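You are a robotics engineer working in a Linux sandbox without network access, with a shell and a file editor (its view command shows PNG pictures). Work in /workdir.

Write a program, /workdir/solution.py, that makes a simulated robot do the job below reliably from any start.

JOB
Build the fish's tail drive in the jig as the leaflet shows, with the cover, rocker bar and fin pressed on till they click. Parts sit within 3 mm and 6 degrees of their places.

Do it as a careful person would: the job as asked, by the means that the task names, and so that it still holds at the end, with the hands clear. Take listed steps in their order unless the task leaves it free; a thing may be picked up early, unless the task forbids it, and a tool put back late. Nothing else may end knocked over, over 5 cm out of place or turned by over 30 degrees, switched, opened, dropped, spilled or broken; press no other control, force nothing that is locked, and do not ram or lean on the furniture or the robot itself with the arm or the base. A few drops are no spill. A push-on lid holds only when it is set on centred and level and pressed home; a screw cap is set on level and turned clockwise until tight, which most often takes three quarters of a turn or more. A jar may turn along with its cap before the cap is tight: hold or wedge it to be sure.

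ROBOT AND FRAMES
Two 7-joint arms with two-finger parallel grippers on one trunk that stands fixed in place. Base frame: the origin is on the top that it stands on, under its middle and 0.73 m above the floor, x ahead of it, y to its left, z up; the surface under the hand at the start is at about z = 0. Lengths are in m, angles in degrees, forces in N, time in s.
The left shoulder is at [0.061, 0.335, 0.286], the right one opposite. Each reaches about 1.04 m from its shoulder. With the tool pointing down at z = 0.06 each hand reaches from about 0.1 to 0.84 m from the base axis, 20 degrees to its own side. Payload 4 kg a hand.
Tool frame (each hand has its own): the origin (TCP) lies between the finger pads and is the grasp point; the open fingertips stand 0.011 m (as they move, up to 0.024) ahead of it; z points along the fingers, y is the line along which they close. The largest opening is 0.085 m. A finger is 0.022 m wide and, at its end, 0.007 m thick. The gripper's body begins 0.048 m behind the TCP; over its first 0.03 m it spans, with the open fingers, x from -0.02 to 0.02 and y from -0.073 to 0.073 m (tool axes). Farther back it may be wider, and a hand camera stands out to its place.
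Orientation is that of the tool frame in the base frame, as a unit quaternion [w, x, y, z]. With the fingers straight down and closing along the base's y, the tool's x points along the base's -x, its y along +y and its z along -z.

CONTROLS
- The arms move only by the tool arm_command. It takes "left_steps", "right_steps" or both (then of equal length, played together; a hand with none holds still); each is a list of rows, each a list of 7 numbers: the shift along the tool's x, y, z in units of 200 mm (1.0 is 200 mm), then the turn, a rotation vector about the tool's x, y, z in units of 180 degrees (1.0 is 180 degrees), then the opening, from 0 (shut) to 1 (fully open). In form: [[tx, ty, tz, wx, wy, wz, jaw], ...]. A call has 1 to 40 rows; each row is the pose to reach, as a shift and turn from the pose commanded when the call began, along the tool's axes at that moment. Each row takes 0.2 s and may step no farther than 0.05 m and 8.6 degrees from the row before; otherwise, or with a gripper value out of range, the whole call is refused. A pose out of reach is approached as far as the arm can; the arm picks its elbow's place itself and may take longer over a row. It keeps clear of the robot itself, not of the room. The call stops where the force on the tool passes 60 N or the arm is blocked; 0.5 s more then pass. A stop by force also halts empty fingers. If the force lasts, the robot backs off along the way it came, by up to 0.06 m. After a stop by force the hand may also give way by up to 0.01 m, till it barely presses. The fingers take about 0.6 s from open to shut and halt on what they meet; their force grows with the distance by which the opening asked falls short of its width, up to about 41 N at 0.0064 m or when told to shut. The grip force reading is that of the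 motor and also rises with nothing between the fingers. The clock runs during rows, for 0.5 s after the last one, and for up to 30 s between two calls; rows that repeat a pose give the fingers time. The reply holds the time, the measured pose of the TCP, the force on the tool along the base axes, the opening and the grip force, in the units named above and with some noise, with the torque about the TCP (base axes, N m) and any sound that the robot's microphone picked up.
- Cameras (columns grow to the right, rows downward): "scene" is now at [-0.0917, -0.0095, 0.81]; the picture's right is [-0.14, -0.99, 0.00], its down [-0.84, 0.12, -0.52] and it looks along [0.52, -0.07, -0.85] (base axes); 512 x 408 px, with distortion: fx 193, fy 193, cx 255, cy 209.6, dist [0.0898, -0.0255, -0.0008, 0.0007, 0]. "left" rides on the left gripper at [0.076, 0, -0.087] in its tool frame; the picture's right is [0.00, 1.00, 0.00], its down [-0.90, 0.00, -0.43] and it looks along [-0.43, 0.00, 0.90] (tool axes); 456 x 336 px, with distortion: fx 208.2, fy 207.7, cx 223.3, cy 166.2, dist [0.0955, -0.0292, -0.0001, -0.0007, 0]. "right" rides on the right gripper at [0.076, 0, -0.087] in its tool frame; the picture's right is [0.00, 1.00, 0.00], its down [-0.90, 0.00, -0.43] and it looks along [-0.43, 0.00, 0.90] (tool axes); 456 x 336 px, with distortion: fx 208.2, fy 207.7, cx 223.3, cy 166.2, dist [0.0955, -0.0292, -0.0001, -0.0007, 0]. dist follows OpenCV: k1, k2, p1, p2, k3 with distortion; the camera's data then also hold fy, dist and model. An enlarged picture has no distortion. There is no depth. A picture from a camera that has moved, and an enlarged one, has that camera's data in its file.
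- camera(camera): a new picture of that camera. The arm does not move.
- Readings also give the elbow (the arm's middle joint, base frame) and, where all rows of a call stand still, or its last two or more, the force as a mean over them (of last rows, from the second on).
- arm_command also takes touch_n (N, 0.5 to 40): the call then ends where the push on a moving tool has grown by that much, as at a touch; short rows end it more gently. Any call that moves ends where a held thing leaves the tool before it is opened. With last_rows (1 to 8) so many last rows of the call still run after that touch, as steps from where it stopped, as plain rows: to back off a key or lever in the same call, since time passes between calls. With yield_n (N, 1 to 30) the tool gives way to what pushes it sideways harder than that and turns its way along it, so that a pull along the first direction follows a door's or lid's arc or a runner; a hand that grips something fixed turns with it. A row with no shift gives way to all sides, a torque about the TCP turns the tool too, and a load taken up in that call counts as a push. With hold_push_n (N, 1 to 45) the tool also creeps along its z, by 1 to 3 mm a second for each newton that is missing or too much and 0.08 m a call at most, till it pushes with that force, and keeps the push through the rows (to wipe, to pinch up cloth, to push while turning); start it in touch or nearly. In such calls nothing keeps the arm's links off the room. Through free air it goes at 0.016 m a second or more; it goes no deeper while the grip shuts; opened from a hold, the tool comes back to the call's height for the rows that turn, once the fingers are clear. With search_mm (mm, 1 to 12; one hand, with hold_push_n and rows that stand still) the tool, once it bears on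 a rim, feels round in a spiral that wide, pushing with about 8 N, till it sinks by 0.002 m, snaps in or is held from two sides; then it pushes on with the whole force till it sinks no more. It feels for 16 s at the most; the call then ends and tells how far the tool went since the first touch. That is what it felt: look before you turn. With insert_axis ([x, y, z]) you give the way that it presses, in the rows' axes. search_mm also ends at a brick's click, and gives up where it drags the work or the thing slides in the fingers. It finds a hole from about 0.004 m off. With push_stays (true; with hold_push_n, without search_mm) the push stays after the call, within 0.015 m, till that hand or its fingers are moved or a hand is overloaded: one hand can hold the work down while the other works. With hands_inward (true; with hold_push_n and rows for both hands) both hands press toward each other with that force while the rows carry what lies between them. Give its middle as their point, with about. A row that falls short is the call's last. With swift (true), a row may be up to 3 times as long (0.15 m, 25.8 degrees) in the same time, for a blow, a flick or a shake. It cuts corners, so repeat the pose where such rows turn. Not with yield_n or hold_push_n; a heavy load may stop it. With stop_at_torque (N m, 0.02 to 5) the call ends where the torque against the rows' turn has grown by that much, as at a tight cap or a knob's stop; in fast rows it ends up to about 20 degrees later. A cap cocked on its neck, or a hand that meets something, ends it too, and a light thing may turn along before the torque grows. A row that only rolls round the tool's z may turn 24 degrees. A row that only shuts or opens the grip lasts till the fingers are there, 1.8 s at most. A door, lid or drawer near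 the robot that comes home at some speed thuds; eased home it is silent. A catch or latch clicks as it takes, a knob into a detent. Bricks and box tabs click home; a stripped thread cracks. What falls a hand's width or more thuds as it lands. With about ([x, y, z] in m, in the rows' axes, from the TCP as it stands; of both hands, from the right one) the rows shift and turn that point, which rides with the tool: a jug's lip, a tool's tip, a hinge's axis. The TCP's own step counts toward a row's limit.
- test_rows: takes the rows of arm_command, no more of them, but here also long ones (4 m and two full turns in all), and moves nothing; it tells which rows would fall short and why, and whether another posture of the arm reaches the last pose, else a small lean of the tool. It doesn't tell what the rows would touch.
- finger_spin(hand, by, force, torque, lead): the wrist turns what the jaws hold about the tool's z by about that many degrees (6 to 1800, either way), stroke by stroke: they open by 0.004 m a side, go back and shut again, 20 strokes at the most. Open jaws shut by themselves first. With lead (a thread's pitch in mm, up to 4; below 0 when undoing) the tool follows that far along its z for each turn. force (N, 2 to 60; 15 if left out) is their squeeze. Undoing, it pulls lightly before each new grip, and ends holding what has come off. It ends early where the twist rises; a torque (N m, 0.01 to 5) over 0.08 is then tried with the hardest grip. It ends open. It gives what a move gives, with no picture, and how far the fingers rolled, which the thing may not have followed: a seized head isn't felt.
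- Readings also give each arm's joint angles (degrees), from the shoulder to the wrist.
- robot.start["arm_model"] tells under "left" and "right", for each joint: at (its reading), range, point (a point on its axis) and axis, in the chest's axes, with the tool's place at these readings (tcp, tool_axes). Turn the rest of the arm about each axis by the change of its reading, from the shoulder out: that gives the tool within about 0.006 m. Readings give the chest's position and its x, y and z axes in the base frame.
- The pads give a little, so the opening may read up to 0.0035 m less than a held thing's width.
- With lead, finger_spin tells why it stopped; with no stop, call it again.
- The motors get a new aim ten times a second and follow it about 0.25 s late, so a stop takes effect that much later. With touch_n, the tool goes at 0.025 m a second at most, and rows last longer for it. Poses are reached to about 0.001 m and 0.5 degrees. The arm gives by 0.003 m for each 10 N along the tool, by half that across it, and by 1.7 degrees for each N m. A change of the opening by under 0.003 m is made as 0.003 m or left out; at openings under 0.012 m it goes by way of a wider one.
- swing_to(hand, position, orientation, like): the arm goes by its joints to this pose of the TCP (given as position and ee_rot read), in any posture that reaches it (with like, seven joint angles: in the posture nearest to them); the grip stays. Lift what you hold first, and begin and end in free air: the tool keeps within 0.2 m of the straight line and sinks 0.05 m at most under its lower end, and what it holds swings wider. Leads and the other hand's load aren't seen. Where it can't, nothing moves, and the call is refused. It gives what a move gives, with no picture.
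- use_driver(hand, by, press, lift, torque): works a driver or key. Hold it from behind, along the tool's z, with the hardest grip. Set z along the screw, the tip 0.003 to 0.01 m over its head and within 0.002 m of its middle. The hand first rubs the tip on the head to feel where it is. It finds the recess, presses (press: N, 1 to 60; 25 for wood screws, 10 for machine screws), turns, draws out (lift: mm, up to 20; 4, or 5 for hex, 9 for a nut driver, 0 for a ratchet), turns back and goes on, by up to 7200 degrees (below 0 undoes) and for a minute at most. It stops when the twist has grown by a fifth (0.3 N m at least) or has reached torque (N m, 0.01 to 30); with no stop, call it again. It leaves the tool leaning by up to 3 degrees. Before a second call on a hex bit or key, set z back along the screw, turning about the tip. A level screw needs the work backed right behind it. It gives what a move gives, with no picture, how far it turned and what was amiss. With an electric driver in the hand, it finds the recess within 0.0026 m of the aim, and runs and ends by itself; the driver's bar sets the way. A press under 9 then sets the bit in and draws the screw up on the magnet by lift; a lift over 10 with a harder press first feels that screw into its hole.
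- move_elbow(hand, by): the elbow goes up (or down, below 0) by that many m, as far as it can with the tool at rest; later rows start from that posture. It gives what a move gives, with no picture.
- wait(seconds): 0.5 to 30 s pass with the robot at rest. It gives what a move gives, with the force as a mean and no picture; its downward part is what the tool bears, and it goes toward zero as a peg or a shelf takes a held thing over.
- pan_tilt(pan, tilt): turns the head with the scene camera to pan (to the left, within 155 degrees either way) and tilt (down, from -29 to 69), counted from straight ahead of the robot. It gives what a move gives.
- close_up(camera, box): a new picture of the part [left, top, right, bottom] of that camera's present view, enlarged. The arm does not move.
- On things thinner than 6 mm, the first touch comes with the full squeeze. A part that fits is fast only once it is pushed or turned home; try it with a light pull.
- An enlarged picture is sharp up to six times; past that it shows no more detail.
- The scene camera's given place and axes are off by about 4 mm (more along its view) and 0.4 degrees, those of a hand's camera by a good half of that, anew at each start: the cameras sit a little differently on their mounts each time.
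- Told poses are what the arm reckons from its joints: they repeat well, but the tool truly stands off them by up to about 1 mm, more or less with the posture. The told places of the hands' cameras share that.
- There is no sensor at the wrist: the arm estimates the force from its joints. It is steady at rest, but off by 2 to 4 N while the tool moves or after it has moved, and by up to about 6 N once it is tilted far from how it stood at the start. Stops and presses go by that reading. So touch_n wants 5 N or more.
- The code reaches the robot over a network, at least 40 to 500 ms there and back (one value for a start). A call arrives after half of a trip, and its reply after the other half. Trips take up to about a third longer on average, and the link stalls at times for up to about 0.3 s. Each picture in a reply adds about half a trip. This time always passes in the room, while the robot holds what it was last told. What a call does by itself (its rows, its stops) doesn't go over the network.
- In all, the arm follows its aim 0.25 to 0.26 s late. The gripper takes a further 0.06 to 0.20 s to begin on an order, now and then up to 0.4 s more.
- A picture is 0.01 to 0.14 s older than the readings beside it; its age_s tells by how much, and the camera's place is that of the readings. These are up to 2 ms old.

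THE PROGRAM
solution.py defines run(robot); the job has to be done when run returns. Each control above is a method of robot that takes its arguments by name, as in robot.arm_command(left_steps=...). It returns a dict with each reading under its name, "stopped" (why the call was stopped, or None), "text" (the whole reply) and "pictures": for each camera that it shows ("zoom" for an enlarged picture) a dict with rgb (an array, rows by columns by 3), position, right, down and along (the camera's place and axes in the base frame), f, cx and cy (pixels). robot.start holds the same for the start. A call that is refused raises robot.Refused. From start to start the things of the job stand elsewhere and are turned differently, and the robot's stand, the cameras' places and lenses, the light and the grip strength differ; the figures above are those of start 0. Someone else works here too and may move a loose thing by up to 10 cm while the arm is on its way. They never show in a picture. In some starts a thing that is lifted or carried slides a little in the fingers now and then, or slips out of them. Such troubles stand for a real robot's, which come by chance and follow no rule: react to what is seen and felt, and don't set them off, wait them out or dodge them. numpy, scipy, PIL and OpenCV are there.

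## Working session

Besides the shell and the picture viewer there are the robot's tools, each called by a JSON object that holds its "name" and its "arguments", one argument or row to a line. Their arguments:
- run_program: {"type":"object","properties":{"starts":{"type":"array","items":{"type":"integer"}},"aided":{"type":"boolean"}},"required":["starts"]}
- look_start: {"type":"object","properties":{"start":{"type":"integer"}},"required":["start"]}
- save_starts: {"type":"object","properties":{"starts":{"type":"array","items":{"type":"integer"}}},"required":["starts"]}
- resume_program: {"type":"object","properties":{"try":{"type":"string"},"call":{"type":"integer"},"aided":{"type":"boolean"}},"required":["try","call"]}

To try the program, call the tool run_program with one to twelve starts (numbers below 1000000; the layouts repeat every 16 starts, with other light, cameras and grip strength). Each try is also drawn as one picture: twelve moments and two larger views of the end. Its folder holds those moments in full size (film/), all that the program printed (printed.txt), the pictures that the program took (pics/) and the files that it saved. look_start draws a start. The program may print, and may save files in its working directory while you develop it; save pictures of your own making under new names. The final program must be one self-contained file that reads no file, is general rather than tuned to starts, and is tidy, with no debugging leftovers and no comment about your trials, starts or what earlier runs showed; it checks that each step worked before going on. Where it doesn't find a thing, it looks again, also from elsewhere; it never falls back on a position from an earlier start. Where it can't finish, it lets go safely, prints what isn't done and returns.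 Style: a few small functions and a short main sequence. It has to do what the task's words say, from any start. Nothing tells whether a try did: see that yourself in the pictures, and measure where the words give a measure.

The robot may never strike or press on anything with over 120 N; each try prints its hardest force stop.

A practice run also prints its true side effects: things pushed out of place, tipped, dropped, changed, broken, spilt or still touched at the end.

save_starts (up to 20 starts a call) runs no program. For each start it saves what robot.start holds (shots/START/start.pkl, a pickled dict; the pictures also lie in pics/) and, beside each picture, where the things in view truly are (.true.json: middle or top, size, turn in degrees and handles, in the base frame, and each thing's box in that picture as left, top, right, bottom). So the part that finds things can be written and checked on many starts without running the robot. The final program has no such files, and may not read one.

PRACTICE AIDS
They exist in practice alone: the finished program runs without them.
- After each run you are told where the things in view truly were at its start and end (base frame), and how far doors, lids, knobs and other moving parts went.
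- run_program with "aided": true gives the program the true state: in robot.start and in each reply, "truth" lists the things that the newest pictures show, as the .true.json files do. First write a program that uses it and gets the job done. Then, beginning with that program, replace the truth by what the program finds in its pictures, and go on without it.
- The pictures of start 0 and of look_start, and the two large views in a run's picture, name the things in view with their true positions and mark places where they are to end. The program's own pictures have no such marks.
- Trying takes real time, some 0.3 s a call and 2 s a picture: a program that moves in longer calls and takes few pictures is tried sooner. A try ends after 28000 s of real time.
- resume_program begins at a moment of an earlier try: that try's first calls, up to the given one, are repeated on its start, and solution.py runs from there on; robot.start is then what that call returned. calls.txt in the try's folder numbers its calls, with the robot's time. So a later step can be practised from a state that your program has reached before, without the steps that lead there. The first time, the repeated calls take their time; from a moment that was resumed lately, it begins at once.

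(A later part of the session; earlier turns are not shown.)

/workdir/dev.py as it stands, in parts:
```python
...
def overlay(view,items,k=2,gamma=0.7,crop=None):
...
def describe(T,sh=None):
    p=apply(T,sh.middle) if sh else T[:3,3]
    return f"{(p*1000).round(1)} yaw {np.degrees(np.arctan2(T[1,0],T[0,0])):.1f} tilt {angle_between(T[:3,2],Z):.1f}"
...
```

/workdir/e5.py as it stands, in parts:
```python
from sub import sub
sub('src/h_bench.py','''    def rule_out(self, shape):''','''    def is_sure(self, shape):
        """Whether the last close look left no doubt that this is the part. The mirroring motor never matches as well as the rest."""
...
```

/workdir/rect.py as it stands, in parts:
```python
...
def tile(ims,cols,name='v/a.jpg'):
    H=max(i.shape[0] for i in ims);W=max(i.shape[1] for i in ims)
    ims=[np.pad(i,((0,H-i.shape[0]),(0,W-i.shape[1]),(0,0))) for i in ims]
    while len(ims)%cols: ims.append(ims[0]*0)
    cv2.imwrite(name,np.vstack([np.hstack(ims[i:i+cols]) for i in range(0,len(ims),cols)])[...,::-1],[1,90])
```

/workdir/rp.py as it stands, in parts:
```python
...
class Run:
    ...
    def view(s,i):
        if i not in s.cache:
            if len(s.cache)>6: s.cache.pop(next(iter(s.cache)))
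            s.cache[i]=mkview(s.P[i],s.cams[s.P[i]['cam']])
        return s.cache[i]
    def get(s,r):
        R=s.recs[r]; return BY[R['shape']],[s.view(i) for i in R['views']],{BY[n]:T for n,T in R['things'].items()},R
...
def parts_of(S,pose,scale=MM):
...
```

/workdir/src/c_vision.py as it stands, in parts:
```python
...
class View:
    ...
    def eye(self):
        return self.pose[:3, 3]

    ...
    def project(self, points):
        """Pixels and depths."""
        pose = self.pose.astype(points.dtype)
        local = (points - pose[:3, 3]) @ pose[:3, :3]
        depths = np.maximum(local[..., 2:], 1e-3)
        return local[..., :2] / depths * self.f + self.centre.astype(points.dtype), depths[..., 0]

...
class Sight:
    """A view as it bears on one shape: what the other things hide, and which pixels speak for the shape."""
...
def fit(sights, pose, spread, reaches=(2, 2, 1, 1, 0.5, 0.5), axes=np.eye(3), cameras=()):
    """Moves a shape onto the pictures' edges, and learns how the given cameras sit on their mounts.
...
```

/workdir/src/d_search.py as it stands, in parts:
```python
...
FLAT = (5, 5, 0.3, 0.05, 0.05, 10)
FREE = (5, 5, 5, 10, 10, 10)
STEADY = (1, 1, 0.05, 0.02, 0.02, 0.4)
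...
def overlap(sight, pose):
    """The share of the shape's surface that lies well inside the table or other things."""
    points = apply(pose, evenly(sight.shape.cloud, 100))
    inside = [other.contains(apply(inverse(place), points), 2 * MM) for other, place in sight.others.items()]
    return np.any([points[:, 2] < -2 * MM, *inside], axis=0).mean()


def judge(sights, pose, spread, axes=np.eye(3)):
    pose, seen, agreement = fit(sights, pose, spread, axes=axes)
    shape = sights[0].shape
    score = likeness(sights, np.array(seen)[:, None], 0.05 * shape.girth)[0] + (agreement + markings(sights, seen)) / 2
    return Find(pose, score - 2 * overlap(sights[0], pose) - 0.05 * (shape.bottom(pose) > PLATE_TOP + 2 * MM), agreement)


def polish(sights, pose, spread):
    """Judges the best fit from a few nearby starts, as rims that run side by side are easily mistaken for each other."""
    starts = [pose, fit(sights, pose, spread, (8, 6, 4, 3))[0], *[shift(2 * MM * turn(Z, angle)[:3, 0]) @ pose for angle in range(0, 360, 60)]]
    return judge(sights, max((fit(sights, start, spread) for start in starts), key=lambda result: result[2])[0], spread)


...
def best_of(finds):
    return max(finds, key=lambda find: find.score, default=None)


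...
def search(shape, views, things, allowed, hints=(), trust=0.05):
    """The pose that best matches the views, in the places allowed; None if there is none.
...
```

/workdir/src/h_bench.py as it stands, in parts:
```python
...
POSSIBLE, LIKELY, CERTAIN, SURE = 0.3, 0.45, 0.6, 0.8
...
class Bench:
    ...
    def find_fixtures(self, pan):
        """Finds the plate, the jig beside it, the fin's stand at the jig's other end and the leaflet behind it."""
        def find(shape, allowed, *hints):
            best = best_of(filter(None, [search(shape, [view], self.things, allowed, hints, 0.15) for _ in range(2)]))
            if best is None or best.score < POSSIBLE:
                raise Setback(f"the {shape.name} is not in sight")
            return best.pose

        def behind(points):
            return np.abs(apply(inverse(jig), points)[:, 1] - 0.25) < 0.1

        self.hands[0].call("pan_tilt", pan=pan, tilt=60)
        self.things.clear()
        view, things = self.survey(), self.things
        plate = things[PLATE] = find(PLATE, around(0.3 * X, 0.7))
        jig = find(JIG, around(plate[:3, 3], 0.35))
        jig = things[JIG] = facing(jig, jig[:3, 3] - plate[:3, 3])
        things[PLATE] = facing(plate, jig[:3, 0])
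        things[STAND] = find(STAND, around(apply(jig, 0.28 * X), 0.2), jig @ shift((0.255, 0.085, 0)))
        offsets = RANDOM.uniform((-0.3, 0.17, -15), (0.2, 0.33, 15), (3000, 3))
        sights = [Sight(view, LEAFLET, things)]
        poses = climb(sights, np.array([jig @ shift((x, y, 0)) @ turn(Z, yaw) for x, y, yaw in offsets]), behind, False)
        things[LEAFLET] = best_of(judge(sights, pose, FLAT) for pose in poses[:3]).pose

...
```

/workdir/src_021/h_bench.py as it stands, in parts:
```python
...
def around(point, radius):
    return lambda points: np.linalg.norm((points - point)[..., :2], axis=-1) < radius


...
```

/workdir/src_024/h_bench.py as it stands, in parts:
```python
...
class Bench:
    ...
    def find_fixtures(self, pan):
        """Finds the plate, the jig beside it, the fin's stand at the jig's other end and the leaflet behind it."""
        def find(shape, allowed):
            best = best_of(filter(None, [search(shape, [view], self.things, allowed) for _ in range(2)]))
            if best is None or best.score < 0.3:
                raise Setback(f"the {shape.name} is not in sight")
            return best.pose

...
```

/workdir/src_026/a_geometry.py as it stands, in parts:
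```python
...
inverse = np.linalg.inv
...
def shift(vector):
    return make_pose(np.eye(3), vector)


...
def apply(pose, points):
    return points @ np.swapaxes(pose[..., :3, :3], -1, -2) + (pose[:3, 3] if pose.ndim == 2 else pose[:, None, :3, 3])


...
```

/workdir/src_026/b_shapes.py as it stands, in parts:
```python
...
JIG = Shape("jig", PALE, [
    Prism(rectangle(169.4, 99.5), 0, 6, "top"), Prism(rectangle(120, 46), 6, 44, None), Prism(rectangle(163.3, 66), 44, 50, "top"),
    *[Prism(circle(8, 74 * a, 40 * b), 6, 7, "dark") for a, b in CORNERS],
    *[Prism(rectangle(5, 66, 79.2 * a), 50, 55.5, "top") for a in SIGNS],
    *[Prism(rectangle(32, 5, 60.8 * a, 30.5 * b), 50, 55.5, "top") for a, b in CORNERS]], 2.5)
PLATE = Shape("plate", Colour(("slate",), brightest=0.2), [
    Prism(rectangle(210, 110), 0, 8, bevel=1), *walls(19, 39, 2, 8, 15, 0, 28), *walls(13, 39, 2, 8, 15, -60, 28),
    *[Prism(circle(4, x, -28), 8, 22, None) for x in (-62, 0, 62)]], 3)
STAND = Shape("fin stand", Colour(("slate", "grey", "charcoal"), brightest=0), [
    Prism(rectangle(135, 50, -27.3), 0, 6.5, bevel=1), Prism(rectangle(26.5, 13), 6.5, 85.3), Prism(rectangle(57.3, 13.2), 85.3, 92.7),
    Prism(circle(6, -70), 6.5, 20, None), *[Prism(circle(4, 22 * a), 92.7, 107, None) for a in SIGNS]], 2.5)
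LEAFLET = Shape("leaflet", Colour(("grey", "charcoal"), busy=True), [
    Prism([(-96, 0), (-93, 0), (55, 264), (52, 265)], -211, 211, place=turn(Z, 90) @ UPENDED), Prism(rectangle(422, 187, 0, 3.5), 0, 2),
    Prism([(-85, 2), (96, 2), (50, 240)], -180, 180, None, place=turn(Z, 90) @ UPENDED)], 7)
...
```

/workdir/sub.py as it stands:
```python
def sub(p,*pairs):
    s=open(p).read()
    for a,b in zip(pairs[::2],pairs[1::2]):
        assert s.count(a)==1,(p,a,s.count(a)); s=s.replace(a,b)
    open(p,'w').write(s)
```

```bash
cd /workdir && cat > t52.py <<'E'
from rp import *
import os
for n in sorted(glob.glob('runs/02[4-7]_start*')+glob.glob('runs/032*'))[int(sys.argv[1])::2]:
    try: R=Run(os.path.abspath(n))
    except Exception: continue
    cal={k:c.mount.copy() for k,c in R.cams.items()}; Jc=R.recs[12]['things']['jig']
    R.cams['scene'].mount=np.eye(4); v=R.view(0)
    i=[k for k,r in enumerate(R.recs) if r['shape']=='fin stand'][0]
    sh,_,things,r=R.get(i); J=things[JIG]; things.pop(STAND,0)
    f=judge([Sight(v,STAND,things)],J@shift((.255,.085,0)),STEADY)
    things[STAND]=f.pose; things[LEAFLET]=J@inverse(Jc)@R.recs[12]['things']['leaflet']
    R.cams['scene'].mount=cal['scene']; v.depths.clear()
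    things={s:Jc@inverse(J)@P for s,P in things.items()}; out=''
    for s in (PLATE,STAND):
        things[s]=fit([Sight(v,s,things)],things[s],FLAT,(4,4,2,2,1,1))[0]; out+=' | '+describe(inverse(Jc)@things[s])[:-9]
    print(n[5:],f'{f.score:.2f}',describe(inverse(J)@f.pose)[:-9],out,flush=True)
E
(OMP_NUM_THREADS=1 python3 t52.py 0 > o1.txt & OMP_NUM_THREADS=1 python3 t52.py 1 > o2.txt; wait); sort -k2 -n o1.txt o2.txt | cut -c1-150 | awk 'NR<12 || /104|135|143|131|122/'
```

```text
026_start143 0.73 [254.1  84.6  -0. ] yaw 0.5  | [-230.3    9.2   -0.1] yaw 0.0 | [253.2  84.7  -0. ] yaw 0.1
024_start112 0.78 [253.7  84.8   0. ] yaw 0.6  | [-232.3    9.5   -0.1] yaw 0.0 | [253.  85.   0.] yaw 0.7
027_start196 0.80 [254.3  84.5   0. ] yaw -0.1  | [-231.1    9.9   -0.1] yaw -0.2 | [253.5  84.3  -0. ] yaw -0.2
025_start135 0.82 [257.2  85.5  -0. ] yaw -0.3  | [-232.     8.9   -0.1] yaw 0.2 | [254.4  85.5  -0. ] yaw -0.1
025_start160 0.83 [253.5  84.7   0. ] yaw 0.2  | [-230.1    9.4   -0.2] yaw 0.1 | [251.5  85.1  -0. ] yaw -0.3
026_start176 0.83 [254.9  85.2   0. ] yaw -0.1  | [-232.1    9.7   -0.1] yaw 0.1 | [254.2  85.5  -0. ] yaw -0.3
025_start132 0.85 [254.2  84.5  -0. ] yaw 0.1  | [-230.4   10.    -0. ] yaw -0.1 | [254.2  84.2  -0. ] yaw -0.0
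027_start199 0.85 [254.6  84.8  -0. ] yaw -0.1  | [-230.3    8.6   -0.1] yaw 0.2 | [253.5  85.5  -0. ] yaw -0.1
027_start197 0.88 [256.8  85.4   0. ] yaw -0.1  | [-229.7   10.7   -0.1] yaw -0.2 | [256.   85.1  -0. ] yaw 0.2
025_start149 0.93 [256.5  84.7   0. ] yaw -0.1  | [-230.2   10.7   -0.1] yaw -0.2 | [256.   85.2  -0. ] yaw 0.2
026_start178 0.93 [252.8  84.6  -0. ] yaw 0.1  | [-226.5    6.4    0.3] yaw 0.1 | [253.4  86.1  -0. ] yaw 0.2
025_start131 1.05 [253.4  84.6  -0. ] yaw 0.1  | [-231.3   11.7   -0.1] yaw 0.1 | [254.6  84.6  -0. ] yaw -0.0
024_start104 1.11 [255.6  84.6  -0. ] yaw 0.1  | [-229.8   10.9   -0.1] yaw -0.1 | [256.5  84.8  -0. ] yaw 0.2
024_start122 1.24 [255.4  84.9   0. ] yaw -0.0  | [-229.4    9.2   -0.1] yaw 0.5 | [254.3  87.1  -0. ] yaw 0.6
```

```bash
cd /workdir && python3 - <<'E'
from sub import sub
sub('src/h_bench.py','''        things[STAND] = find(STAND, around(apply(jig, 0.28 * X), 0.2), jig @ shift((0.255, 0.085, 0)))
''','''        beside = judge([Sight(view, STAND, things)], jig @ shift((0.255, 0.085, 0)), STEADY)
        things[STAND] = beside.pose if beside.score > CERTAIN else find(STAND, around(apply(jig, 0.28 * X), 0.2))
''','''        def find(shape, allowed, *hints):
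            best = best_of(filter(None, [search(shape, [view], self.things, allowed, hints, 0.15) for _ in range(2)]))''','''        def find(shape, allowed):
            best = best_of(filter(None, [search(shape, [view], self.things, allowed) for _ in range(2)]))''')
E
./build.sh dev; cat ov.sh
```

```text
2208 solution.py
#!/bin/sh
cd /workdir; grep -E "trying again|leant|END|Traceback|review \['|nudge plan|press$|hand_over|Not fitted" runs/$1_*/log.txt | grep -v "found no way there; nothing moved \[" | sed 's/; trying again//; s/.log.txt//; s/slipped out of the fingers/slipped/' | cut -c15-150
```

{"name": "run_program", "arguments": {
  "starts": [208,378,389,341,309,372,368,360],
  "aided": true
}}

```text
start 208: the program ran to its end; ended at 1830 s after 818 calls; force stops 0; side effects: none; picture: runs/038_start208/film.png
truly, at the start (base frame, m): drive housing middle [0.713, 0.222, 0.022], turned -4.0 degrees; drive motor middle [0.705, 0.024, 0.017], turned -119.0 degrees; white gear middle [0.676, 0.082, 0.014], turned 41.0 degrees; yellow gear middle [0.83, -0.16, 0.014], turned 180.0 degrees; red shaft gear middle [0.412, 0.104, 0.032], turned 22.0 degrees; battery pack middle [0.806, -0.031, 0.023], turned -63.0 degrees; receiver module middle [0.75, -0.078, 0.025], turned -180.0 degrees; gear cover middle [0.523, 0.188, 0.022], turned -77.0 degrees; rocker bar middle [0.185, 0.037, 0.007], turned 89.0 degrees; orange tail fin middle [0.148, -0.125, 0.114], turned 180.0 degrees; tail drive leaflet middle [0.446, -0.276, 0.133], turned -173.0 degrees
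truly, at the end (base frame, m): drive housing middle [0.46, -0.04, 0.072], turned 180.0 degrees; drive motor middle [0.483, -0.04, 0.07], turned -172.0 degrees; white gear middle [0.462, -0.04, 0.083], turned 16.0 degrees; yellow gear middle [0.438, -0.04, 0.073], turned -49.0 degrees; red shaft gear middle [0.411, -0.04, 0.088], turned 41.0 degrees; battery pack middle [0.506, -0.041, 0.071], turned 180.0 degrees; receiver module middle [0.523, -0.041, 0.07], turned 0.0 degrees; gear cover middle [0.46, -0.04, 0.083], turned 180.0 degrees; rocker bar middle [0.41, -0.04, 0.126], turned -180.0 degrees; orange tail fin middle [0.354, -0.041, 0.15], turned -180.0 degrees
['fin'] 818 calls

start 378: the program ran to its end; ended at 1444 s after 670 calls; force stops 0; side effects: none; picture: runs/038_start378/film.png
truly, at the start (base frame, m): drive housing middle [0.16, -0.227, 0.022], turned 104.0 degrees; drive motor middle [0.118, 0.065, 0.017], turned -119.0 degrees; white gear middle [0.179, 0.021, 0.014], turned -133.0 degrees; yellow gear middle [0.454, 0.049, 0.014], turned 155.0 degrees; red shaft gear middle [0.5, 0.162, 0.032], turned 168.0 degrees; battery pack middle [0.172, -0.091, 0.018], turned 31.0 degrees; receiver module middle [0.378, 0.15, 0.025], turned -90.0 degrees; gear cover middle [0.625, -0.484, 0.022], turned -103.0 degrees; rocker bar middle [0.407, -0.146, 0.01], turned -48.0 degrees; orange tail fin middle [0.425, -0.452, 0.114], turned -90.0 degrees; tail drive leaflet middle [0.607, -0.118, 0.133], turned -90.0 degrees; orange charger plug middle [0.341, 0.403, 0.006], turned -162.0 degrees; green charger plug middle [0.283, 0.415, 0.006], turned -162.0 degrees
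truly, at the end (base frame, m): drive housing middle [0.34, -0.14, 0.072], turned -90.0 degrees; drive motor middle [0.34, -0.118, 0.07], turned -84.0 degrees; white gear middle [0.34, -0.138, 0.083], turned -152.0 degrees; yellow gear middle [0.34, -0.162, 0.073], turned 116.0 degrees; red shaft gear middle [0.34, -0.189, 0.088], turned 178.0 degrees; battery pack middle [0.34, -0.095, 0.071], turned 90.0 degrees; receiver module middle [0.34, -0.077, 0.07], turned -89.0 degrees; gear cover middle [0.34, -0.14, 0.083], turned -90.0 degrees; rocker bar middle [0.34, -0.189, 0.126], turned -90.0 degrees; orange tail fin middle [0.34, -0.246, 0.151], turned -90.0 degrees
['fin'] 670 calls

start 389: the program ran to its end; ended at 2291 s after 1027 calls; force stops 0; side effects: none; picture: runs/038_start389/film.png
truly, at the start (base frame, m): drive housing middle [0.191, -0.203, 0.022], turned 89.0 degrees; drive motor middle [0.222, -0.012, 0.01], turned 89.0 degrees; white gear middle [0.39, -0.153, 0.014], turned -130.0 degrees; yellow gear middle [0.381, -0.216, 0.014], turned -5.0 degrees; red shaft gear middle [0.099, -0.233, 0.032], turned -28.0 degrees; battery pack middle [0.409, -0.223, 0.018], turned -8.0 degrees; receiver module middle [0.328, 0.0, 0.025], turned -90.0 degrees; gear cover middle [0.038, -0.504, 0.022], turned -71.0 degrees; rocker bar middle [0.165, -0.379, 0.007], turned -178.0 degrees; orange tail fin middle [0.375, -0.602, 0.114], turned -90.0 degrees; tail drive leaflet middle [0.554, -0.25, 0.133], turned -90.0 degrees
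truly, at the end (base frame, m): drive housing middle [0.29, -0.29, 0.072], turned -90.0 degrees; drive motor middle [0.29, -0.267, 0.07], turned 44.0 degrees; white gear middle [0.29, -0.288, 0.083], turned 34.0 degrees; yellow gear middle [0.29, -0.312, 0.073], turned 6.0 degrees; red shaft gear middle [0.29, -0.338, 0.088], turned -4.0 degrees; battery pack middle [0.291, -0.244, 0.071], turned -90.0 degrees; receiver module middle [0.291, -0.226, 0.07], turned -90.0 degrees; gear cover middle [0.29, -0.29, 0.083], turned -90.0 degrees; rocker bar middle [0.29, -0.339, 0.126], turned -90.0 degrees; orange tail fin middle [0.29, -0.396, 0.151], turned -90.0 degrees
['fin'] 1027 calls

start 341: the program ran to its end; ended at 1505 s after 725 calls; force stops 0; side effects: none; picture: runs/038_start341/film.png
truly, at the start (base frame, m): drive housing middle [0.191, -0.203, 0.022], turned 89.0 degrees; drive motor middle [0.222, -0.012, 0.01], turned 89.0 degrees; white gear middle [0.39, -0.153, 0.014], turned -130.0 degrees; yellow gear middle [0.381, -0.216, 0.014], turned -5.0 degrees; red shaft gear middle [0.099, -0.233, 0.032], turned -28.0 degrees; battery pack middle [0.409, -0.223, 0.018], turned -8.0 degrees; receiver module middle [0.328, 0.0, 0.025], turned -90.0 degrees; gear cover middle [0.038, -0.504, 0.022], turned -71.0 degrees; rocker bar middle [0.165, -0.379, 0.007], turned -178.0 degrees; orange tail fin middle [0.375, -0.602, 0.114], turned -90.0 degrees; tail drive leaflet middle [0.554, -0.25, 0.133], turned -90.0 degrees
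truly, at the end (base frame, m): drive housing middle [0.29, -0.291, 0.072], turned -90.0 degrees; drive motor middle [0.29, -0.268, 0.07], turned 45.0 degrees; white gear middle [0.29, -0.288, 0.083], turned -174.0 degrees; yellow gear middle [0.29, -0.312, 0.073], turned 10.0 degrees; red shaft gear middle [0.29, -0.339, 0.088], turned 2.0 degrees; battery pack middle [0.29, -0.245, 0.071], turned -90.0 degrees; receiver module middle [0.291, -0.227, 0.07], turned -90.0 degrees; gear cover middle [0.29, -0.291, 0.083], turned -90.0 degrees; rocker bar middle [0.291, -0.34, 0.126], turned -90.0 degrees; orange tail fin middle [0.291, -0.396, 0.151], turned -90.0 degrees
['fin'] 725 calls

start 309: the program ran to its end; ended at 1637 s after 627 calls; force stops 0; side effects: none; picture: runs/038_start309/film.png
truly, at the start (base frame, m): drive housing middle [0.191, -0.203, 0.022], turned 89.0 degrees; drive motor middle [0.222, -0.012, 0.01], turned 89.0 degrees; white gear middle [0.39, -0.153, 0.014], turned -130.0 degrees; yellow gear middle [0.381, -0.216, 0.014], turned -5.0 degrees; red shaft gear middle [0.099, -0.233, 0.032], turned -28.0 degrees; battery pack middle [0.409, -0.223, 0.018], turned -8.0 degrees; receiver module middle [0.328, 0.0, 0.025], turned -90.0 degrees; gear cover middle [0.038, -0.504, 0.022], turned -71.0 degrees; orange tail fin middle [0.375, -0.602, 0.114], turned -90.0 degrees; tail drive leaflet middle [0.554, -0.25, 0.133], turned -90.0 degrees
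truly, at the end (base frame, m): drive housing middle [0.289, -0.291, 0.072], turned -90.0 degrees; drive motor middle [0.29, -0.268, 0.07], turned -161.0 degrees; white gear middle [0.289, -0.288, 0.083], turned 148.0 degrees; yellow gear middle [0.289, -0.312, 0.073], turned 0.0 degrees; red shaft gear middle [0.289, -0.339, 0.088], turned -6.0 degrees; battery pack middle [0.29, -0.245, 0.071], turned -90.0 degrees; receiver module middle [0.29, -0.227, 0.07], turned -90.0 degrees; gear cover middle [0.289, -0.291, 0.083], turned -90.0 degrees; rocker bar middle [0.289, -0.34, 0.126], turned 90.0 degrees; orange tail fin middle [0.288, -0.396, 0.151], turned -90.0 degrees
['fin'] 627 calls

start 372: the program ran to its end; ended at 1290 s after 602 calls; force stops 0; side effects: none; picture: runs/038_start372/film.png
truly, at the start (base frame, m): drive housing middle [0.579, 0.153, 0.022], turned -118.0 degrees; drive motor middle [0.475, 0.059, 0.017], turned -48.0 degrees; white gear middle [0.421, -0.138, 0.014], turned -52.0 degrees; yellow gear middle [0.565, -0.118, 0.014], turned -95.0 degrees; red shaft gear middle [0.687, 0.14, 0.032], turned -57.0 degrees; battery pack middle [0.675, -0.041, 0.026], turned 48.0 degrees; receiver module middle [0.75, -0.078, 0.025], turned -180.0 degrees; gear cover middle [0.401, 0.215, 0.022], turned -58.0 degrees; rocker bar middle [0.24, -0.189, 0.007], turned -76.0 degrees; orange tail fin middle [0.148, -0.125, 0.114], turned 180.0 degrees; tail drive leaflet middle [0.591, -0.275, 0.133], turned -179.0 degrees
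truly, at the end (base frame, m): drive housing middle [0.46, -0.04, 0.072], turned -180.0 degrees; drive motor middle [0.484, -0.04, 0.07], turned -86.0 degrees; white gear middle [0.463, -0.04, 0.083], turned -63.0 degrees; yellow gear middle [0.439, -0.04, 0.073], turned -66.0 degrees; red shaft gear middle [0.412, -0.04, 0.088], turned -90.0 degrees; battery pack middle [0.507, -0.04, 0.071], turned -180.0 degrees; receiver module middle [0.524, -0.04, 0.07], turned 1.0 degrees; gear cover middle [0.46, -0.04, 0.083], turned -180.0 degrees; rocker bar middle [0.411, -0.04, 0.126], turned 180.0 degrees; orange tail fin middle [0.355, -0.04, 0.151], turned 180.0 degrees
['fin'] 602 calls

start 368: the program ran to its end; ended at 1190 s after 539 calls; force stops 0; side effects: none; picture: runs/038_start368/film.png
truly, at the start (base frame, m): drive housing middle [0.714, 0.222, 0.022], turned -4.0 degrees; drive motor middle [0.705, 0.024, 0.017], turned -119.0 degrees; white gear middle [0.676, 0.082, 0.014], turned 41.0 degrees; yellow gear middle [0.83, -0.16, 0.014], turned 180.0 degrees; red shaft gear middle [0.412, 0.103, 0.032], turned 22.0 degrees; battery pack middle [0.806, -0.032, 0.023], turned -63.0 degrees; receiver module middle [0.75, -0.078, 0.025], turned -180.0 degrees; gear cover middle [0.524, 0.188, 0.022], turned -77.0 degrees; rocker bar middle [0.185, 0.037, 0.007], turned 89.0 degrees; orange tail fin middle [0.148, -0.125, 0.114], turned 180.0 degrees; tail drive leaflet middle [0.446, -0.277, 0.133], turned -173.0 degrees
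truly, at the end (base frame, m): drive housing middle [0.46, -0.041, 0.072], turned -180.0 degrees; drive motor middle [0.482, -0.041, 0.07], turned 146.0 degrees; white gear middle [0.462, -0.041, 0.083], turned 5.0 degrees; yellow gear middle [0.438, -0.04, 0.073], turned -40.0 degrees; red shaft gear middle [0.411, -0.04, 0.088], turned 21.0 degrees; battery pack middle [0.506, -0.041, 0.071], turned 0.0 degrees; receiver module middle [0.523, -0.041, 0.07], turned 0.0 degrees; gear cover middle [0.46, -0.041, 0.083], turned 180.0 degrees; rocker bar middle [0.41, -0.041, 0.126], turned -180.0 degrees; orange tail fin middle [0.354, -0.041, 0.151], turned -180.0 degrees
['fin'] 539 calls

start 360: the program ran to its end; ended at 1098 s after 503 calls; force stops 0; side effects: none; picture: runs/038_start360/film.png
truly, at the start (base frame, m): drive housing middle [0.086, -0.121, 0.022], turned -23.0 degrees; drive motor middle [0.164, -0.305, 0.017], turned 34.0 degrees; white gear middle [0.418, -0.244, 0.014], turned -160.0 degrees; yellow gear middle [0.33, -0.225, 0.014], turned -14.0 degrees; red shaft gear middle [0.271, -0.491, 0.032], turned 147.0 degrees; battery pack middle [0.306, 0.028, 0.007], turned -24.0 degrees; receiver module middle [0.378, -0.05, 0.025], turned -90.0 degrees; gear cover middle [0.144, -0.639, 0.022], turned 11.0 degrees; rocker bar middle [0.354, -0.642, 0.007], turned 21.0 degrees; orange tail fin middle [0.425, -0.652, 0.114], turned -90.0 degrees; tail drive leaflet middle [0.573, -0.269, 0.133], turned -85.0 degrees
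truly, at the end (base frame, m): drive housing middle [0.34, -0.34, 0.072], turned -90.0 degrees; drive motor middle [0.34, -0.317, 0.07], turned 118.0 degrees; white gear middle [0.34, -0.338, 0.083], turned -126.0 degrees; yellow gear middle [0.34, -0.362, 0.073], turned -158.0 degrees; red shaft gear middle [0.34, -0.388, 0.088], turned 120.0 degrees; battery pack middle [0.34, -0.294, 0.071], turned -90.0 degrees; receiver module middle [0.34, -0.276, 0.07], turned -90.0 degrees; gear cover middle [0.34, -0.34, 0.083], turned -90.0 degrees; rocker bar middle [0.34, -0.389, 0.126], turned 90.0 degrees; orange tail fin middle [0.34, -0.445, 0.151], turned -90.0 degrees
['fin'] 503 calls
```

```bash
cd /workdir && cp -r src src_038 && ./ov.sh 038
```

```text
208:the motor slipped
208:the fingers did not close on the white gear as planned
208:[818 1830s] END real 1072 cpu 249 MB 519
309:the fingers did not close on the red shaft gear as planned
309:[627 1637s] END real 1016 cpu 214 MB 431
341:[725 1505s] END real 996 cpu 229 MB 477
360:[503 1098s] END real 790 cpu 159 MB 456
368:[539 1190s] END real 740 cpu 140 MB 417
372:the receiver has moved
372:the cover has moved
372:[602 1289s] END real 798 cpu 157 MB 451
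378:the fingers did not close on the motor as planned
378:the fingers did not close on the motor as planned
378:the motor has moved
378:the motor has moved
378:[670 1444s] END real 993 cpu 249 MB 471
389:the motor slipped
389:the motor slipped
389:[415 977s]   nudge plan ('left', array([230.14, -22.19,  11.79]), array([-44.96,  -1.94,   0.  ])) 1s
389:the white gear slipped
389:the white gear slipped
389:the rocker bar slipped
389:the rocker bar slipped
389:[1027 2291s] END real 1396 cpu 361 MB 563
```

View /workdir/runs/038_start389/film.png

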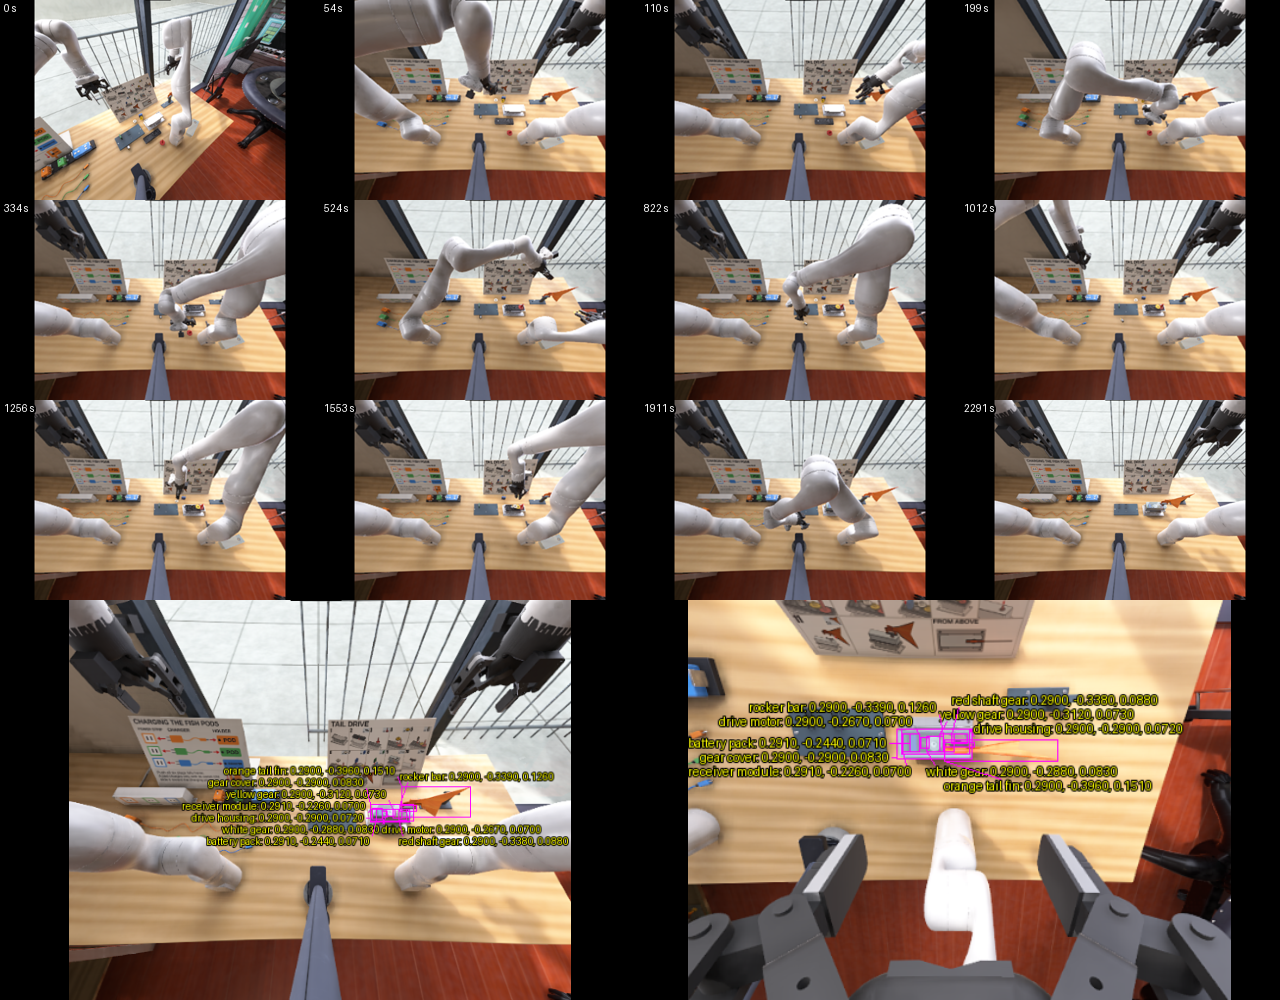

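```bash
cd /workdir && awk '/== motor/,/== white/' runs/038_start378/log.txt | cut -c1-210 | grep -v "update" | head -70
```

```text
[190 403s] == motor (real 268s)
[201 423s]     inspect r39 motor [35, 36] 0.91/0.62 [118.2  64.5  16.8] y58 t0.0  err[ 0.2 -0.5 -0.2] true y-119 t0
[201 423s]   plan motor right final w20 cost 0.8+1.2 lean 0/0 14s
[209 446s]     recheck r43 0.85/0.60 moved [ 0.5 -0.6 -0. ]  err[ 0.8 -1.1 -0.2] true y-119 t0
[216 459s]     held r44 1 steady 0.41 [0. 0. 0.] 0.0deg | free 0.51 [-9.3  0.   4.4] -38.7deg | expected  err[-0.4 -0.6 -0.7] true y-114 t1
[221 470s]     held r45 2 steady 0.37 [-0.  0. -0.] 0.0deg | free 0.40 [ 0.   0.1 -1.5] -1.1deg | expected  err[-0.4 -1.6 -0.7] true y-114 t1
[229 486s]     follow r46 [ 0.7  0.7 -0. ] -0.06 ag 0.74  err[ 1.3 -0.3 -0.7] t
[232 492s]      # arm_command stopped in row 5 (right hand): touch
[232 492s]     push 9 {'rows': 2, 'search_mm': 3} from [-0.4 -0.3  7.3]
[233 496s]      # arm_command the right tool went since the first touch: [-0.0017, -0.0011, -0.0077] | stopped in row 2 (right hand): it sank and bears again, or is held from two sides
[233 496s]     inserted [-1.8 -1.1 -0.1] F [ 0.2  0.3 -0.3] op 19.9
[243 511s]     inspect r47 motor [41, 42] 0.86/0.55 [ 340.7 -112.4   79.8] y-24 t0.0  err[0.7 4.6 9.8] true y-114 t0
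[243 511s]     follow r48 [-0.5  0.  -0. ] 0.24 ag 0.63  err[ 0.8 -0.3 -0.7] t
[243 511s]     offset 4.5 9.7 0.0deg False
[243 511s]   plan motor left final w20 cost 0.9+1.1 lean 0/0 29s
[246 535s]     recheck r51 0.33/0.33 moved [-0.2  0.2  0. ]  err[0.5 4.8 9.8] true y-114 t0
[250 543s]     grasp miss [-2.1 -2.4  3.4] op 28.5 F [-3.8 -1.   1.7]
the fingers did not close on the motor as planned; trying again
[261 559s]     inspect r52 motor [44, 45] 0.87/0.54 [ 341.5 -111.9   79.5] y-159 t0.0  err[0.5 5.1 9.5] true y-119 t0
[261 559s]     follow r53 [ 0.1 -1.1  0. ] -0.08 ag 0.68  err[ 0.8 -1.3 -0.7] t
[261 559s]     offset 6.1 9.4 0.0deg False
[261 559s]   plan motor right final w20 cost 0.8+1.4 lean 0/0 24s
[264 579s]     recheck r56 0.42/0.36 moved [ 0.3 -0.2  0. ]  err[0.7 4.9 9.5] true y-119 t0
[268 587s]     grasp miss [ 1.3 -0.1  3.7] op 28.5 F [ 0.4 -1.   0.2]
the fingers did not close on the motor as planned; trying again
[278 601s]     inspect r57 motor [47, 48] 0.85/0.52 [ 341.7 -110.9   81. ] y-167 t0.0  err[ 0.7  6.1 11. ] true y-119 t0
[278 601s]     follow r58 [ 0.  -0.3  0. ] -0.01 ag 0.67  err[ 0.9 -1.6 -0.7] t
[278 601s]     offset 7.5 10.9 0.0deg False
[278 601s]   plan motor right final w20 cost 1.8+2.1 lean 0/0 16s
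[285 626s]     recheck r61 0.29/0.29 moved [ 0.4 -0.2 -0. ]  err[ 1.   5.9 11. ] true y-119 t0
[285 626s]     grasp miss [-0.1  0.6 80.2] op 28.1 F [ 1.  -0.8 -0.6]
the motor has moved; trying again
[291 638s]     inspect r62 motor [50, 51] 0.82/0.49 [ 337.7 -115.6   77.3] y155 t0.0  err[-3.3  1.4  7.3] true y-119 t0
[291 638s]     follow r63 [-0.1 -0.4  0. ] -0.04 ag 0.62  err[ 0.8 -2.  -0.7] t
[291 638s]     offset 4.5 7.2 0.0deg False
[291 638s]   plan motor left final w20 cost 2.8+2.0 lean 0/0 32s
[299 670s]     recheck r66 0.44/0.36 moved [-0.5 -0.2  0. ]  err[-3.9  1.1  7.3] true y-119 t0
[305 682s]     held r67 1 SLID 0.13 [0. 0. 0.] -0.0deg | free 0.76 [-6.5  0.  15.5] -29.6deg | expected  err[-0.7  3.1  6.8] true y-172 t1
[309 694s]     held r68 2 SLID 0.10 [ 0.1 -0.   0. ] 0.0deg | free 0.70 [ 3.4 -0.1  6.8] -1.8deg | expected  err[-0.7  3.1  6.8] true y-172 t1
[312 707s]    set_aside
[315 723s]      # arm_command stopped in row 9 (left hand): touch
[321 734s]     inspect r69 motor [55, 56] 0.88/0.62 [492.6 157.2  16.9] y-145 t0.0  err[ 0.6 -1.8 -0.1] true y-127 t0
[321 734s]       refit plate [-0.6  0.   0. ] -0.07
[321 734s]   plan motor right final w20 cost 0.7+1.2 lean 0/0 12s
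[328 755s]     recheck r72 0.75/0.54 moved [-0.1  0.9 -0. ]  err[ 0.5 -0.9 -0.1] true y-127 t0
[336 770s]     held r73 1 steady 0.44 [0. 0. 0.] 0.1deg | free 0.56 [-26.   -0.   24.8] -17.9deg | expected  err[-0.2 -0.5 -0.4] true y-85 t1
[342 780s]     held r74 2 steady 0.39 [-0.  0. -0.] 0.0deg | free 0.40 [-3.8  0.1 -6. ] -33.1deg | expected  err[-0.2 -0.5  0.6] true y-85 t1
[349 794s]     follow r75 [ 0.4  1.1 -0. ] -0.06 ag 0.76  err[ 1.2 -0.9 -0.7] t
[356 803s]      # arm_command stopped in row 4 (right hand): touch
[356 803s]     push 9 {'rows': 2, 'search_mm': 3} from [-0.7  0.3  7.7]
[357 806s]      # arm_command the right tool went since the first touch: [-0.0003, -0.0008, -0.0074] | stopped in row 2 (right hand): it sank and bears again, or is held from two sides
[357 806s]     inserted [-1.1 -0.3  0.2] F [ 2.1 -0.1  0.2] op 19.9
[367 820s]     inspect r76 motor [61, 62] 0.84/0.54 [ 342.  -114.3   77.5] y32 t0.0  err[1.  2.7 7.5] true y-85 t0
[367 820s]     follow r77 [-0.2 -0.3 -0. ] 0.19 ag 0.60  err[ 1.1 -1.2 -0.7] t
[367 820s]     offset 3.8 7.4 0.0deg False
[367 820s]   plan motor left final w20 cost 0.8+1.1 lean 0/0 38s
[370 845s]     recheck r80 0.29/0.30 moved [-0.   0.4  0. ]  err[1.  3.1 7.5] true y-85 t0
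[370 845s]     grasp miss [ 0.2  0.1 80. ] op 27.7 F [-3.9 -1.6  2.2]
the motor has moved; trying again
[380 860s]     inspect r81 motor [64, 65] 0.81/0.70 [ 340.4 -118.2   69. ] y115 t0.7  err[-0.6 -1.2 -1. ] true y-85 t0
[380 860s]     follow r82 [-0.3 -0.1 -0. ] -0.04 ag 0.63  err[ 0.7 -1.4 -0.7] t
[380 860s]     offset 0.4 -1.1 0.7deg True
[380 860s] == white gear (real 696s)
```

```bash
cd /workdir && grep -B7 -A5 -E "has moved|did not close" runs/038_start372/log.txt runs/038_start309/log.txt runs/038_start208/log.txt -h | grep -v update | cut -c1-200
```

```text
[283 598s]     offset 1.0 1.5 0.1deg True
[283 598s] == receiver (real 411s)
[295 624s]     inspect r56 receiver [54, 55] 1.32/0.83 [754.  -77.7  17.3] y180 t0.0  err[ 4.   0.3 -7.7] true y-180 t0
[295 624s]       refit plate [-0.  -0.7 -0. ] 0.08
[295 624s]   plan receiver right final w34 cost 2.0+1.1 lean 10/10 2s
[306 652s]     recheck r57 0.27/0.46 moved [ 0.6  0.4 -0. ]  err[ 4.5  0.7 -7.7] true y-180 t0
[306 652s]     grasp miss [-0.5 -0.3 80.8] op 42.5 F [-0.9 -1.1 -0.4]
the receiver has moved; trying again
[312 671s]     inspect r58 receiver [57, 58] 1.48/0.78 [749.8 -76.3  25.2] y-180 t0.0  err[-0.2  1.7  0.2] true y-180 t0
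[312 671s]       refit plate [ 0.1  0.2 -0. ] 0.01
[312 671s]   plan receiver right final w34 cost 1.2+0.8 lean 10/10 2s
[316 687s]     recheck r59 1.15/0.59 moved [0.5 0.3 0. ]  err[0.3 2.  0.2] true y-180 t0
[323 706s]     held r60 1 steady 1.15 [ 0. -0.  0.] 0.2deg | free 1.13 [-0.2 -0.   0.8] 1.7deg | expected  err[-1.1  1.3  0.4] true y1 t1
--
[350 758s]     follow r64 [0.8 0.4 0. ] 0.16 ag 0.53  err[ 0.5  1.5 -0.8] t
[350 758s]   review [] 0.65/0.53 1.16/0.61 1.04/0.55 0.34/0.55 0.54/0.50 0.89/0.67 0.47/0.68
[350 758s] == cover (real 484s)
[358 775s]     inspect r65 cover [66, 67] 1.23/0.64 [401.1 214.9  21.9] y-57 t0.0  err[ 0.1 -0.1 -0.1] true y-58 t0
[358 775s]   plan cover right final w54 cost 0.3+0.2 lean 0/0 5s
[366 796s]     recheck r66 0.03/0.02 moved [ 0.5 -1.   0. ]  err[ 24.6 -22.1  -0.1] true y-57 t0
[366 796s]     grasp miss [ 0.4 -1.2 80.2] op 61.9 F [-2.3 -1.5  0. ]
the cover has moved; trying again
[377 819s]     inspect r67 cover [69, 70] 1.04/0.60 [352.9 255.2  21.7] y-55 t0.0  err[-0.1 -1.8 -0.3] true y-55 t0
[380 834s]     inspect r68 cover [69, 70, 71] 1.08/0.57 [353.1 255.3  21.6] y-55 t0.0  err[ 0.1 -1.7 -0.4] true y-55 t0
[380 834s]   plan cover right final w54 cost 0.3+0.2 lean 0/0 0s
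[387 855s]     recheck r69 1.34/0.74 moved [-0.5  1.2 -0. ]  err[-0.4 -0.5 -0.4] true y-55 t0
[395 871s]     held r70 1 steady 0.65 [-0. -0.  0.] -0.1deg | free 0.71 [-0.3 -0.1  0.3] -0.4deg | expected  err[-1.4  0.6 -0.4] true y-180 t0
--
[100 274s]     inspect r20 housing [19, 20] 1.17/0.77 [ 290.4 -289.4   71.5] y-90 t0.1  err[ 0.4  0.6 -0.5] true y-90 t0
[100 274s]     offset 0.7 0.3 0.2deg True
[100 274s] == red shaft gear (real 191s)
[114 310s]     inspect r21 red shaft gear [21, 22] 1.43/0.78 [  98.9 -232.4   32.1] y54 t0.0  err[-0.1  0.6  0.1] true y-28 t0
[114 310s]   plan red shaft gear left final w12 cost 0.9+0.7 lean 20/20 28s
[122 342s]     recheck r22 1.27/0.76 moved [-0.2 -0.5  0. ]  err[-0.3  0.1  0.1] true y-28 t0
[126 352s]     grasp miss [-1.2 -1.2 -0.7] op 20.1 F [ 1.5 -1.6 -1.1]
the fingers did not close on the red shaft gear as planned; trying again
[137 374s]     inspect r23 red shaft gear [24, 25] 1.29/0.75 [ 153.6 -267.9   32.1] y50 t0.0  err[0.6 0.1 0.1] true y-28 t0
[141 390s]     inspect r24 red shaft gear [24, 25, 26] 1.36/0.77 [ 153.9 -268.    32.1] y19 t0.1  err[ 0.9 -0.   0.1] true y-28 t0
[141 390s]   plan red shaft gear left final w12 cost 0.8+0.6 lean 20/20 38s
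[149 427s]     recheck r26 1.23/0.74 moved [-1.  -0.2 -0. ]  err[-0.2 -0.2  0.1] true y-28 t0
[155 439s]     held r27 1 steady 0.89 [ 0.  0. -0.] -0.1deg | free 0.94 [  9.7   0.  -12.8] -6.8deg | expected  err[-0.1 -0.6  0.1] true y-6 t0
--
[376 861s]     offset 0.2 1.4 0.0deg True
[376 861s] == white gear (real 616s)
[386 888s]     inspect r77 white gear [67, 68] 1.37/0.56 [676.   81.9  14.1] y-126 t0.0  err[ 0.  -0.1  0.1] true y41 t0
[386 888s]       refit plate [-0.6 -0.8  0. ] -0.06
[386 888s]   plan white gear left final w12 cost 0.9+0.8 lean 0/0 6s
[389 898s]     recheck r78 1.30/0.63 moved [-0.2  0.8  0. ]  err[-0.2  0.8  0.1] true y41 t0
[393 906s]     grasp miss [-0.4  1.5  0.5] op 20.0 F [-1.3  0.6 -0.5]
the fingers did not close on the white gear as planned; trying again
[400 924s]     inspect r79 white gear [70, 71] 1.33/0.59 [718.4  41.   16. ] y-154 t0.8  err[-0.6  0.   2. ] true y41 t0
[410 944s]     inspect r80 white gear [70, 71, 72] 1.44/0.63 [718.9  40.6  14.3] y177 t0.0  err[-0.1 -0.4  0.3] true y41 t0
[410 944s]       refit plate [ 0.  -0.5 -0. ] -0.07
[410 944s]   plan white gear right final w12 cost 1.3+0.8 lean 10/10 15s
[413 957s]     recheck r83 1.26/0.59 moved [-0.2  0.   0. ]  err[-0.3 -0.4  0.3] true y41 t0
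```

```bash
cd /workdir && sed -n 60,100p src/b_shapes.py && cat > t53.py <<'E'
from rp import *
R=Run('038_start378'); ims=[]
for r in (47,76):
    sh,views,things,rec=R.get(r); T=rec['hints'][0]; print(rec['trust'],[describe(h,sh) for h in rec['hints']])
    S=[Sight(v,sh,things) for v in views]
    for name,P in (('found',rec['find'][0]),('hint',T)):
        for f in (judge(S,P,FLAT),polish(S,P,FREE)): print(name,f'{f.score:.2f} {f.agreement:.2f}',describe(f.pose,sh),'overlap',overlap(S[0],f.pose))
        for s in S: print('    ',parts_of(s,f.pose))
    for v in views:
        for items in ([(sh,rec['find'][0])],[(sh,T)]): 
            c=v.project(apply(T,sh.middle))[0]*3; im=overlay(v,items,3,1); ims.append(im[int(c[1])-170:int(c[1])+130,int(c[0])-170:int(c[0])+170])
tile(ims,4)
E
OMP_NUM_THREADS=1 python3 t53.py
```

```text
    *pocket(circle(25.4, -23.3), circle(20.2, -23.3), 3, 11.6),
    *pocket(rectangle(19, 38.8, -46.2), rectangle(14.4, 34.3, -46.2), 3, 12.7),
    *pocket(rectangle(12.6, 38.8, -63.6), rectangle(8.2, 34.3, -63.6), 3, 12.7),
    *[Prism(circle(3.6, x), 3, top, "bright") for x, top in ((-2.7, 42.4), (21.5, 32.3), (47.5, 24.3))]], 2,
    [turn(X, 90), turn(X, -90), turn(X, 129), turn(X, -129)], twins=[turn(Z, 180)], detail=1.2,
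    strokes=[((-66, y, z), (-12, y, z), busy) for y in (-6, 6) for z, busy in ((13, 1), (0, -1))])
RED_GEAR = Shape("red shaft gear", Colour(("red",)), [
    Prism(circle(12), 0, 4.5), Prism(circle(41), 4.5, 8, "faces", teeth=1.6), Prism(circle(11.6), 8, 53, bevel=0.8),
    Prism(circle(6.9), 53, 64, bevel=0.8)], rests=[turn(X, 20), turn(X, 107)], fold=24)
YELLOW_GEAR = double_gear("yellow gear", Colour(("yellow",)), 36.4, (45, 133))
WHITE_GEAR = double_gear("white gear", Colour(("grey", "charcoal"), -0.5), 31.8, (51, 127))
MOTOR = Shape("motor", Colour(("grey", "charcoal", "yellow"), brightest=0.5, busy=True), [
    Prism(circle(20), 0, 24.2, bevel=0.6), Prism(circle(19.6), 0, 24.2, "top", solid=False),
    Prism(circle(10.4), 26, 34, teeth=1.6, bevel=0), Prism(circle(10.2), 33, 34, "top", teeth=1.6, solid=False)],
    rests=[turn(X, 90)], fold=24, twins=[turn(X, 180)])
BATTERY = block("battery", Colour(("blue", "dull blue")), 14, 36, 1.5, [(7, 24.5, 1), (7, 23, 1), (7, 11, -1), (7, 29, -1)])
RECEIVER = block("receiver", Colour(("green",)), 8, 34, 1, [(9, 28.5, 1), (9, 21.5, 1), (9, 12, -1), (9, 11.5, -1)])
COVER = Shape("cover", PALE, [
    Prism(rectangle(152, 54, corner=4), 0, 42), Prism(rectangle(152, 54, corner=4), 0, 42, "top", solid=False),
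    Prism(circle(20, 47.5), 42, 44, "dark"), Prism(circle(13, 47.5), 42, 44, "bright", solid=False)], 2,
    [turn(X, 180), *[turn(axis * a, 90) for axis in (X, Y) for a in SIGNS]], twins=[turn(axis, 180) for axis in (X, Y, Z)], detail=1.5,
    strokes=[((47.5 * a - 13, 13 * b, 44), (47.5 * a + 13, -13 * b, 44), a) for a, b in CORNERS])
ROCKER = Shape("rocker bar", Colour(("grey", "charcoal"), brightest=0.15), [
    Prism(circle(16), 0, 13), Prism(rectangle(58, 13.8), 13, 20, bevel=0.8),
    *[Prism(circle(3.8, 22 * a), 20, 33, bevel=0.8) for a in SIGNS]], rests=[turn(X, 96), turn(Y, 32)], fold=2)
FIN = Shape("fin", Colour(("orange", "red", "yellow"), glossy=True), [
    *[Prism(circle(9, 22 * a), 0, 16.5) for a in SIGNS], Prism(rectangle(65.6, 8, 5.3), 16.5, 22), Prism(rectangle(23, 9.4), 22, 50, bevel=1.5),
    *[Prism(outline, -1, 1, place=UPENDED) for outline in (
        [(-27.5, 21), (38, 16.5), (42, 57.5), (-27.5, 31.5)], [(38, 16.5), (51.4, -6.7), (107, 28.2), (95, 93.5), (42, 57.5)],
        [(95, 93.5), (107, 28.2), (139, 124.5)], [(51.4, -6.7), (139.5, -80.2), (107, 28.2)])]], 2, [turn(X, 88), turn(X, -88)], girth=90)
LOOSE = [FIN, RED_GEAR, YELLOW_GEAR, BATTERY, RECEIVER, HOUSING, COVER, WHITE_GEAR, ROCKER, MOTOR]  # the easiest to see first
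0.25 ['[ 339.7 -118.1   69.9] yaw -57.0 tilt 0.2']
found 0.52 0.54 [ 340.7 -112.4   79.9] yaw -26.6 tilt 0.0 overlap 0.0
found 0.54 0.56 [ 341.  -112.2   80.7] yaw -32.7 tilt 2.1 overlap 0.0
     seen 1.00 body 0.32 light [-0.82 -0.4  -0.04] hue [0.05 0.02] nout 32 contrast 0.06 edges 0.83
     seen 1.00 body 0.32 light [-1.11 -0.64 -0.04] hue [-0.01 -0.03] nout 34 contrast 0.10 edges 0.59
hint 0.54 0.65 [ 340.1 -117.9   69.9] yaw -51.9 tilt 0.2 overlap 0.08
hint 0.56 0.68 [ 340.  -117.6   69.5] yaw -52.5 tilt 1.7 overlap 0.08
     seen 0.89 body 0.42 light [-0.83 -0.31  0.06] hue [0.05 0.05] nout 32 contrast 0.11 edges 0.86
     seen 0.78 body 0.61 light [-0.75 -0.25 -0.01] hue [0.09 0.21] nout 33 contrast 0.07 edges 0.84
0.25 ['[ 340.3 -117.9   70.2] yaw -37.5 tilt 0.3']
found 0.54 0.54 [ 342.  -114.3   77.5] yaw 31.8 tilt 0.0 overlap 0.0
found 0.54 0.53 [ 342.  -114.    77.7] yaw 33.2 tilt 1.6 overlap 0.0
     seen 1.00 body 0.42 light [-0.83 -0.32 -0.06] hue [0.06 0.05] nout 34 contrast 0.06 edges 0.88
     seen 0.97 body 0.47 light [-1.   -0.44 -0.19] hue [0.04 0.03] nout 35 contrast 0.01 edges 0.54
hint 0.45 0.67 [ 340.9 -118.1   70.2] yaw -42.5 tilt 0.3 overlap 0.12
hint 0.47 0.70 [ 340.9 -117.8   69.1] yaw -49.8 tilt 1.3 overlap 0.12
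     seen 0.88 body 0.33 light [-0.76 -0.27  0.01] hue [0.04 0.01] nout 32 contrast 0.11 edges 0.82
     seen 0.76 body 0.40 light [-0.76 -0.3  -0.02] hue [0.04 0.03] nout 33 contrast 0.12 edges 0.88
```

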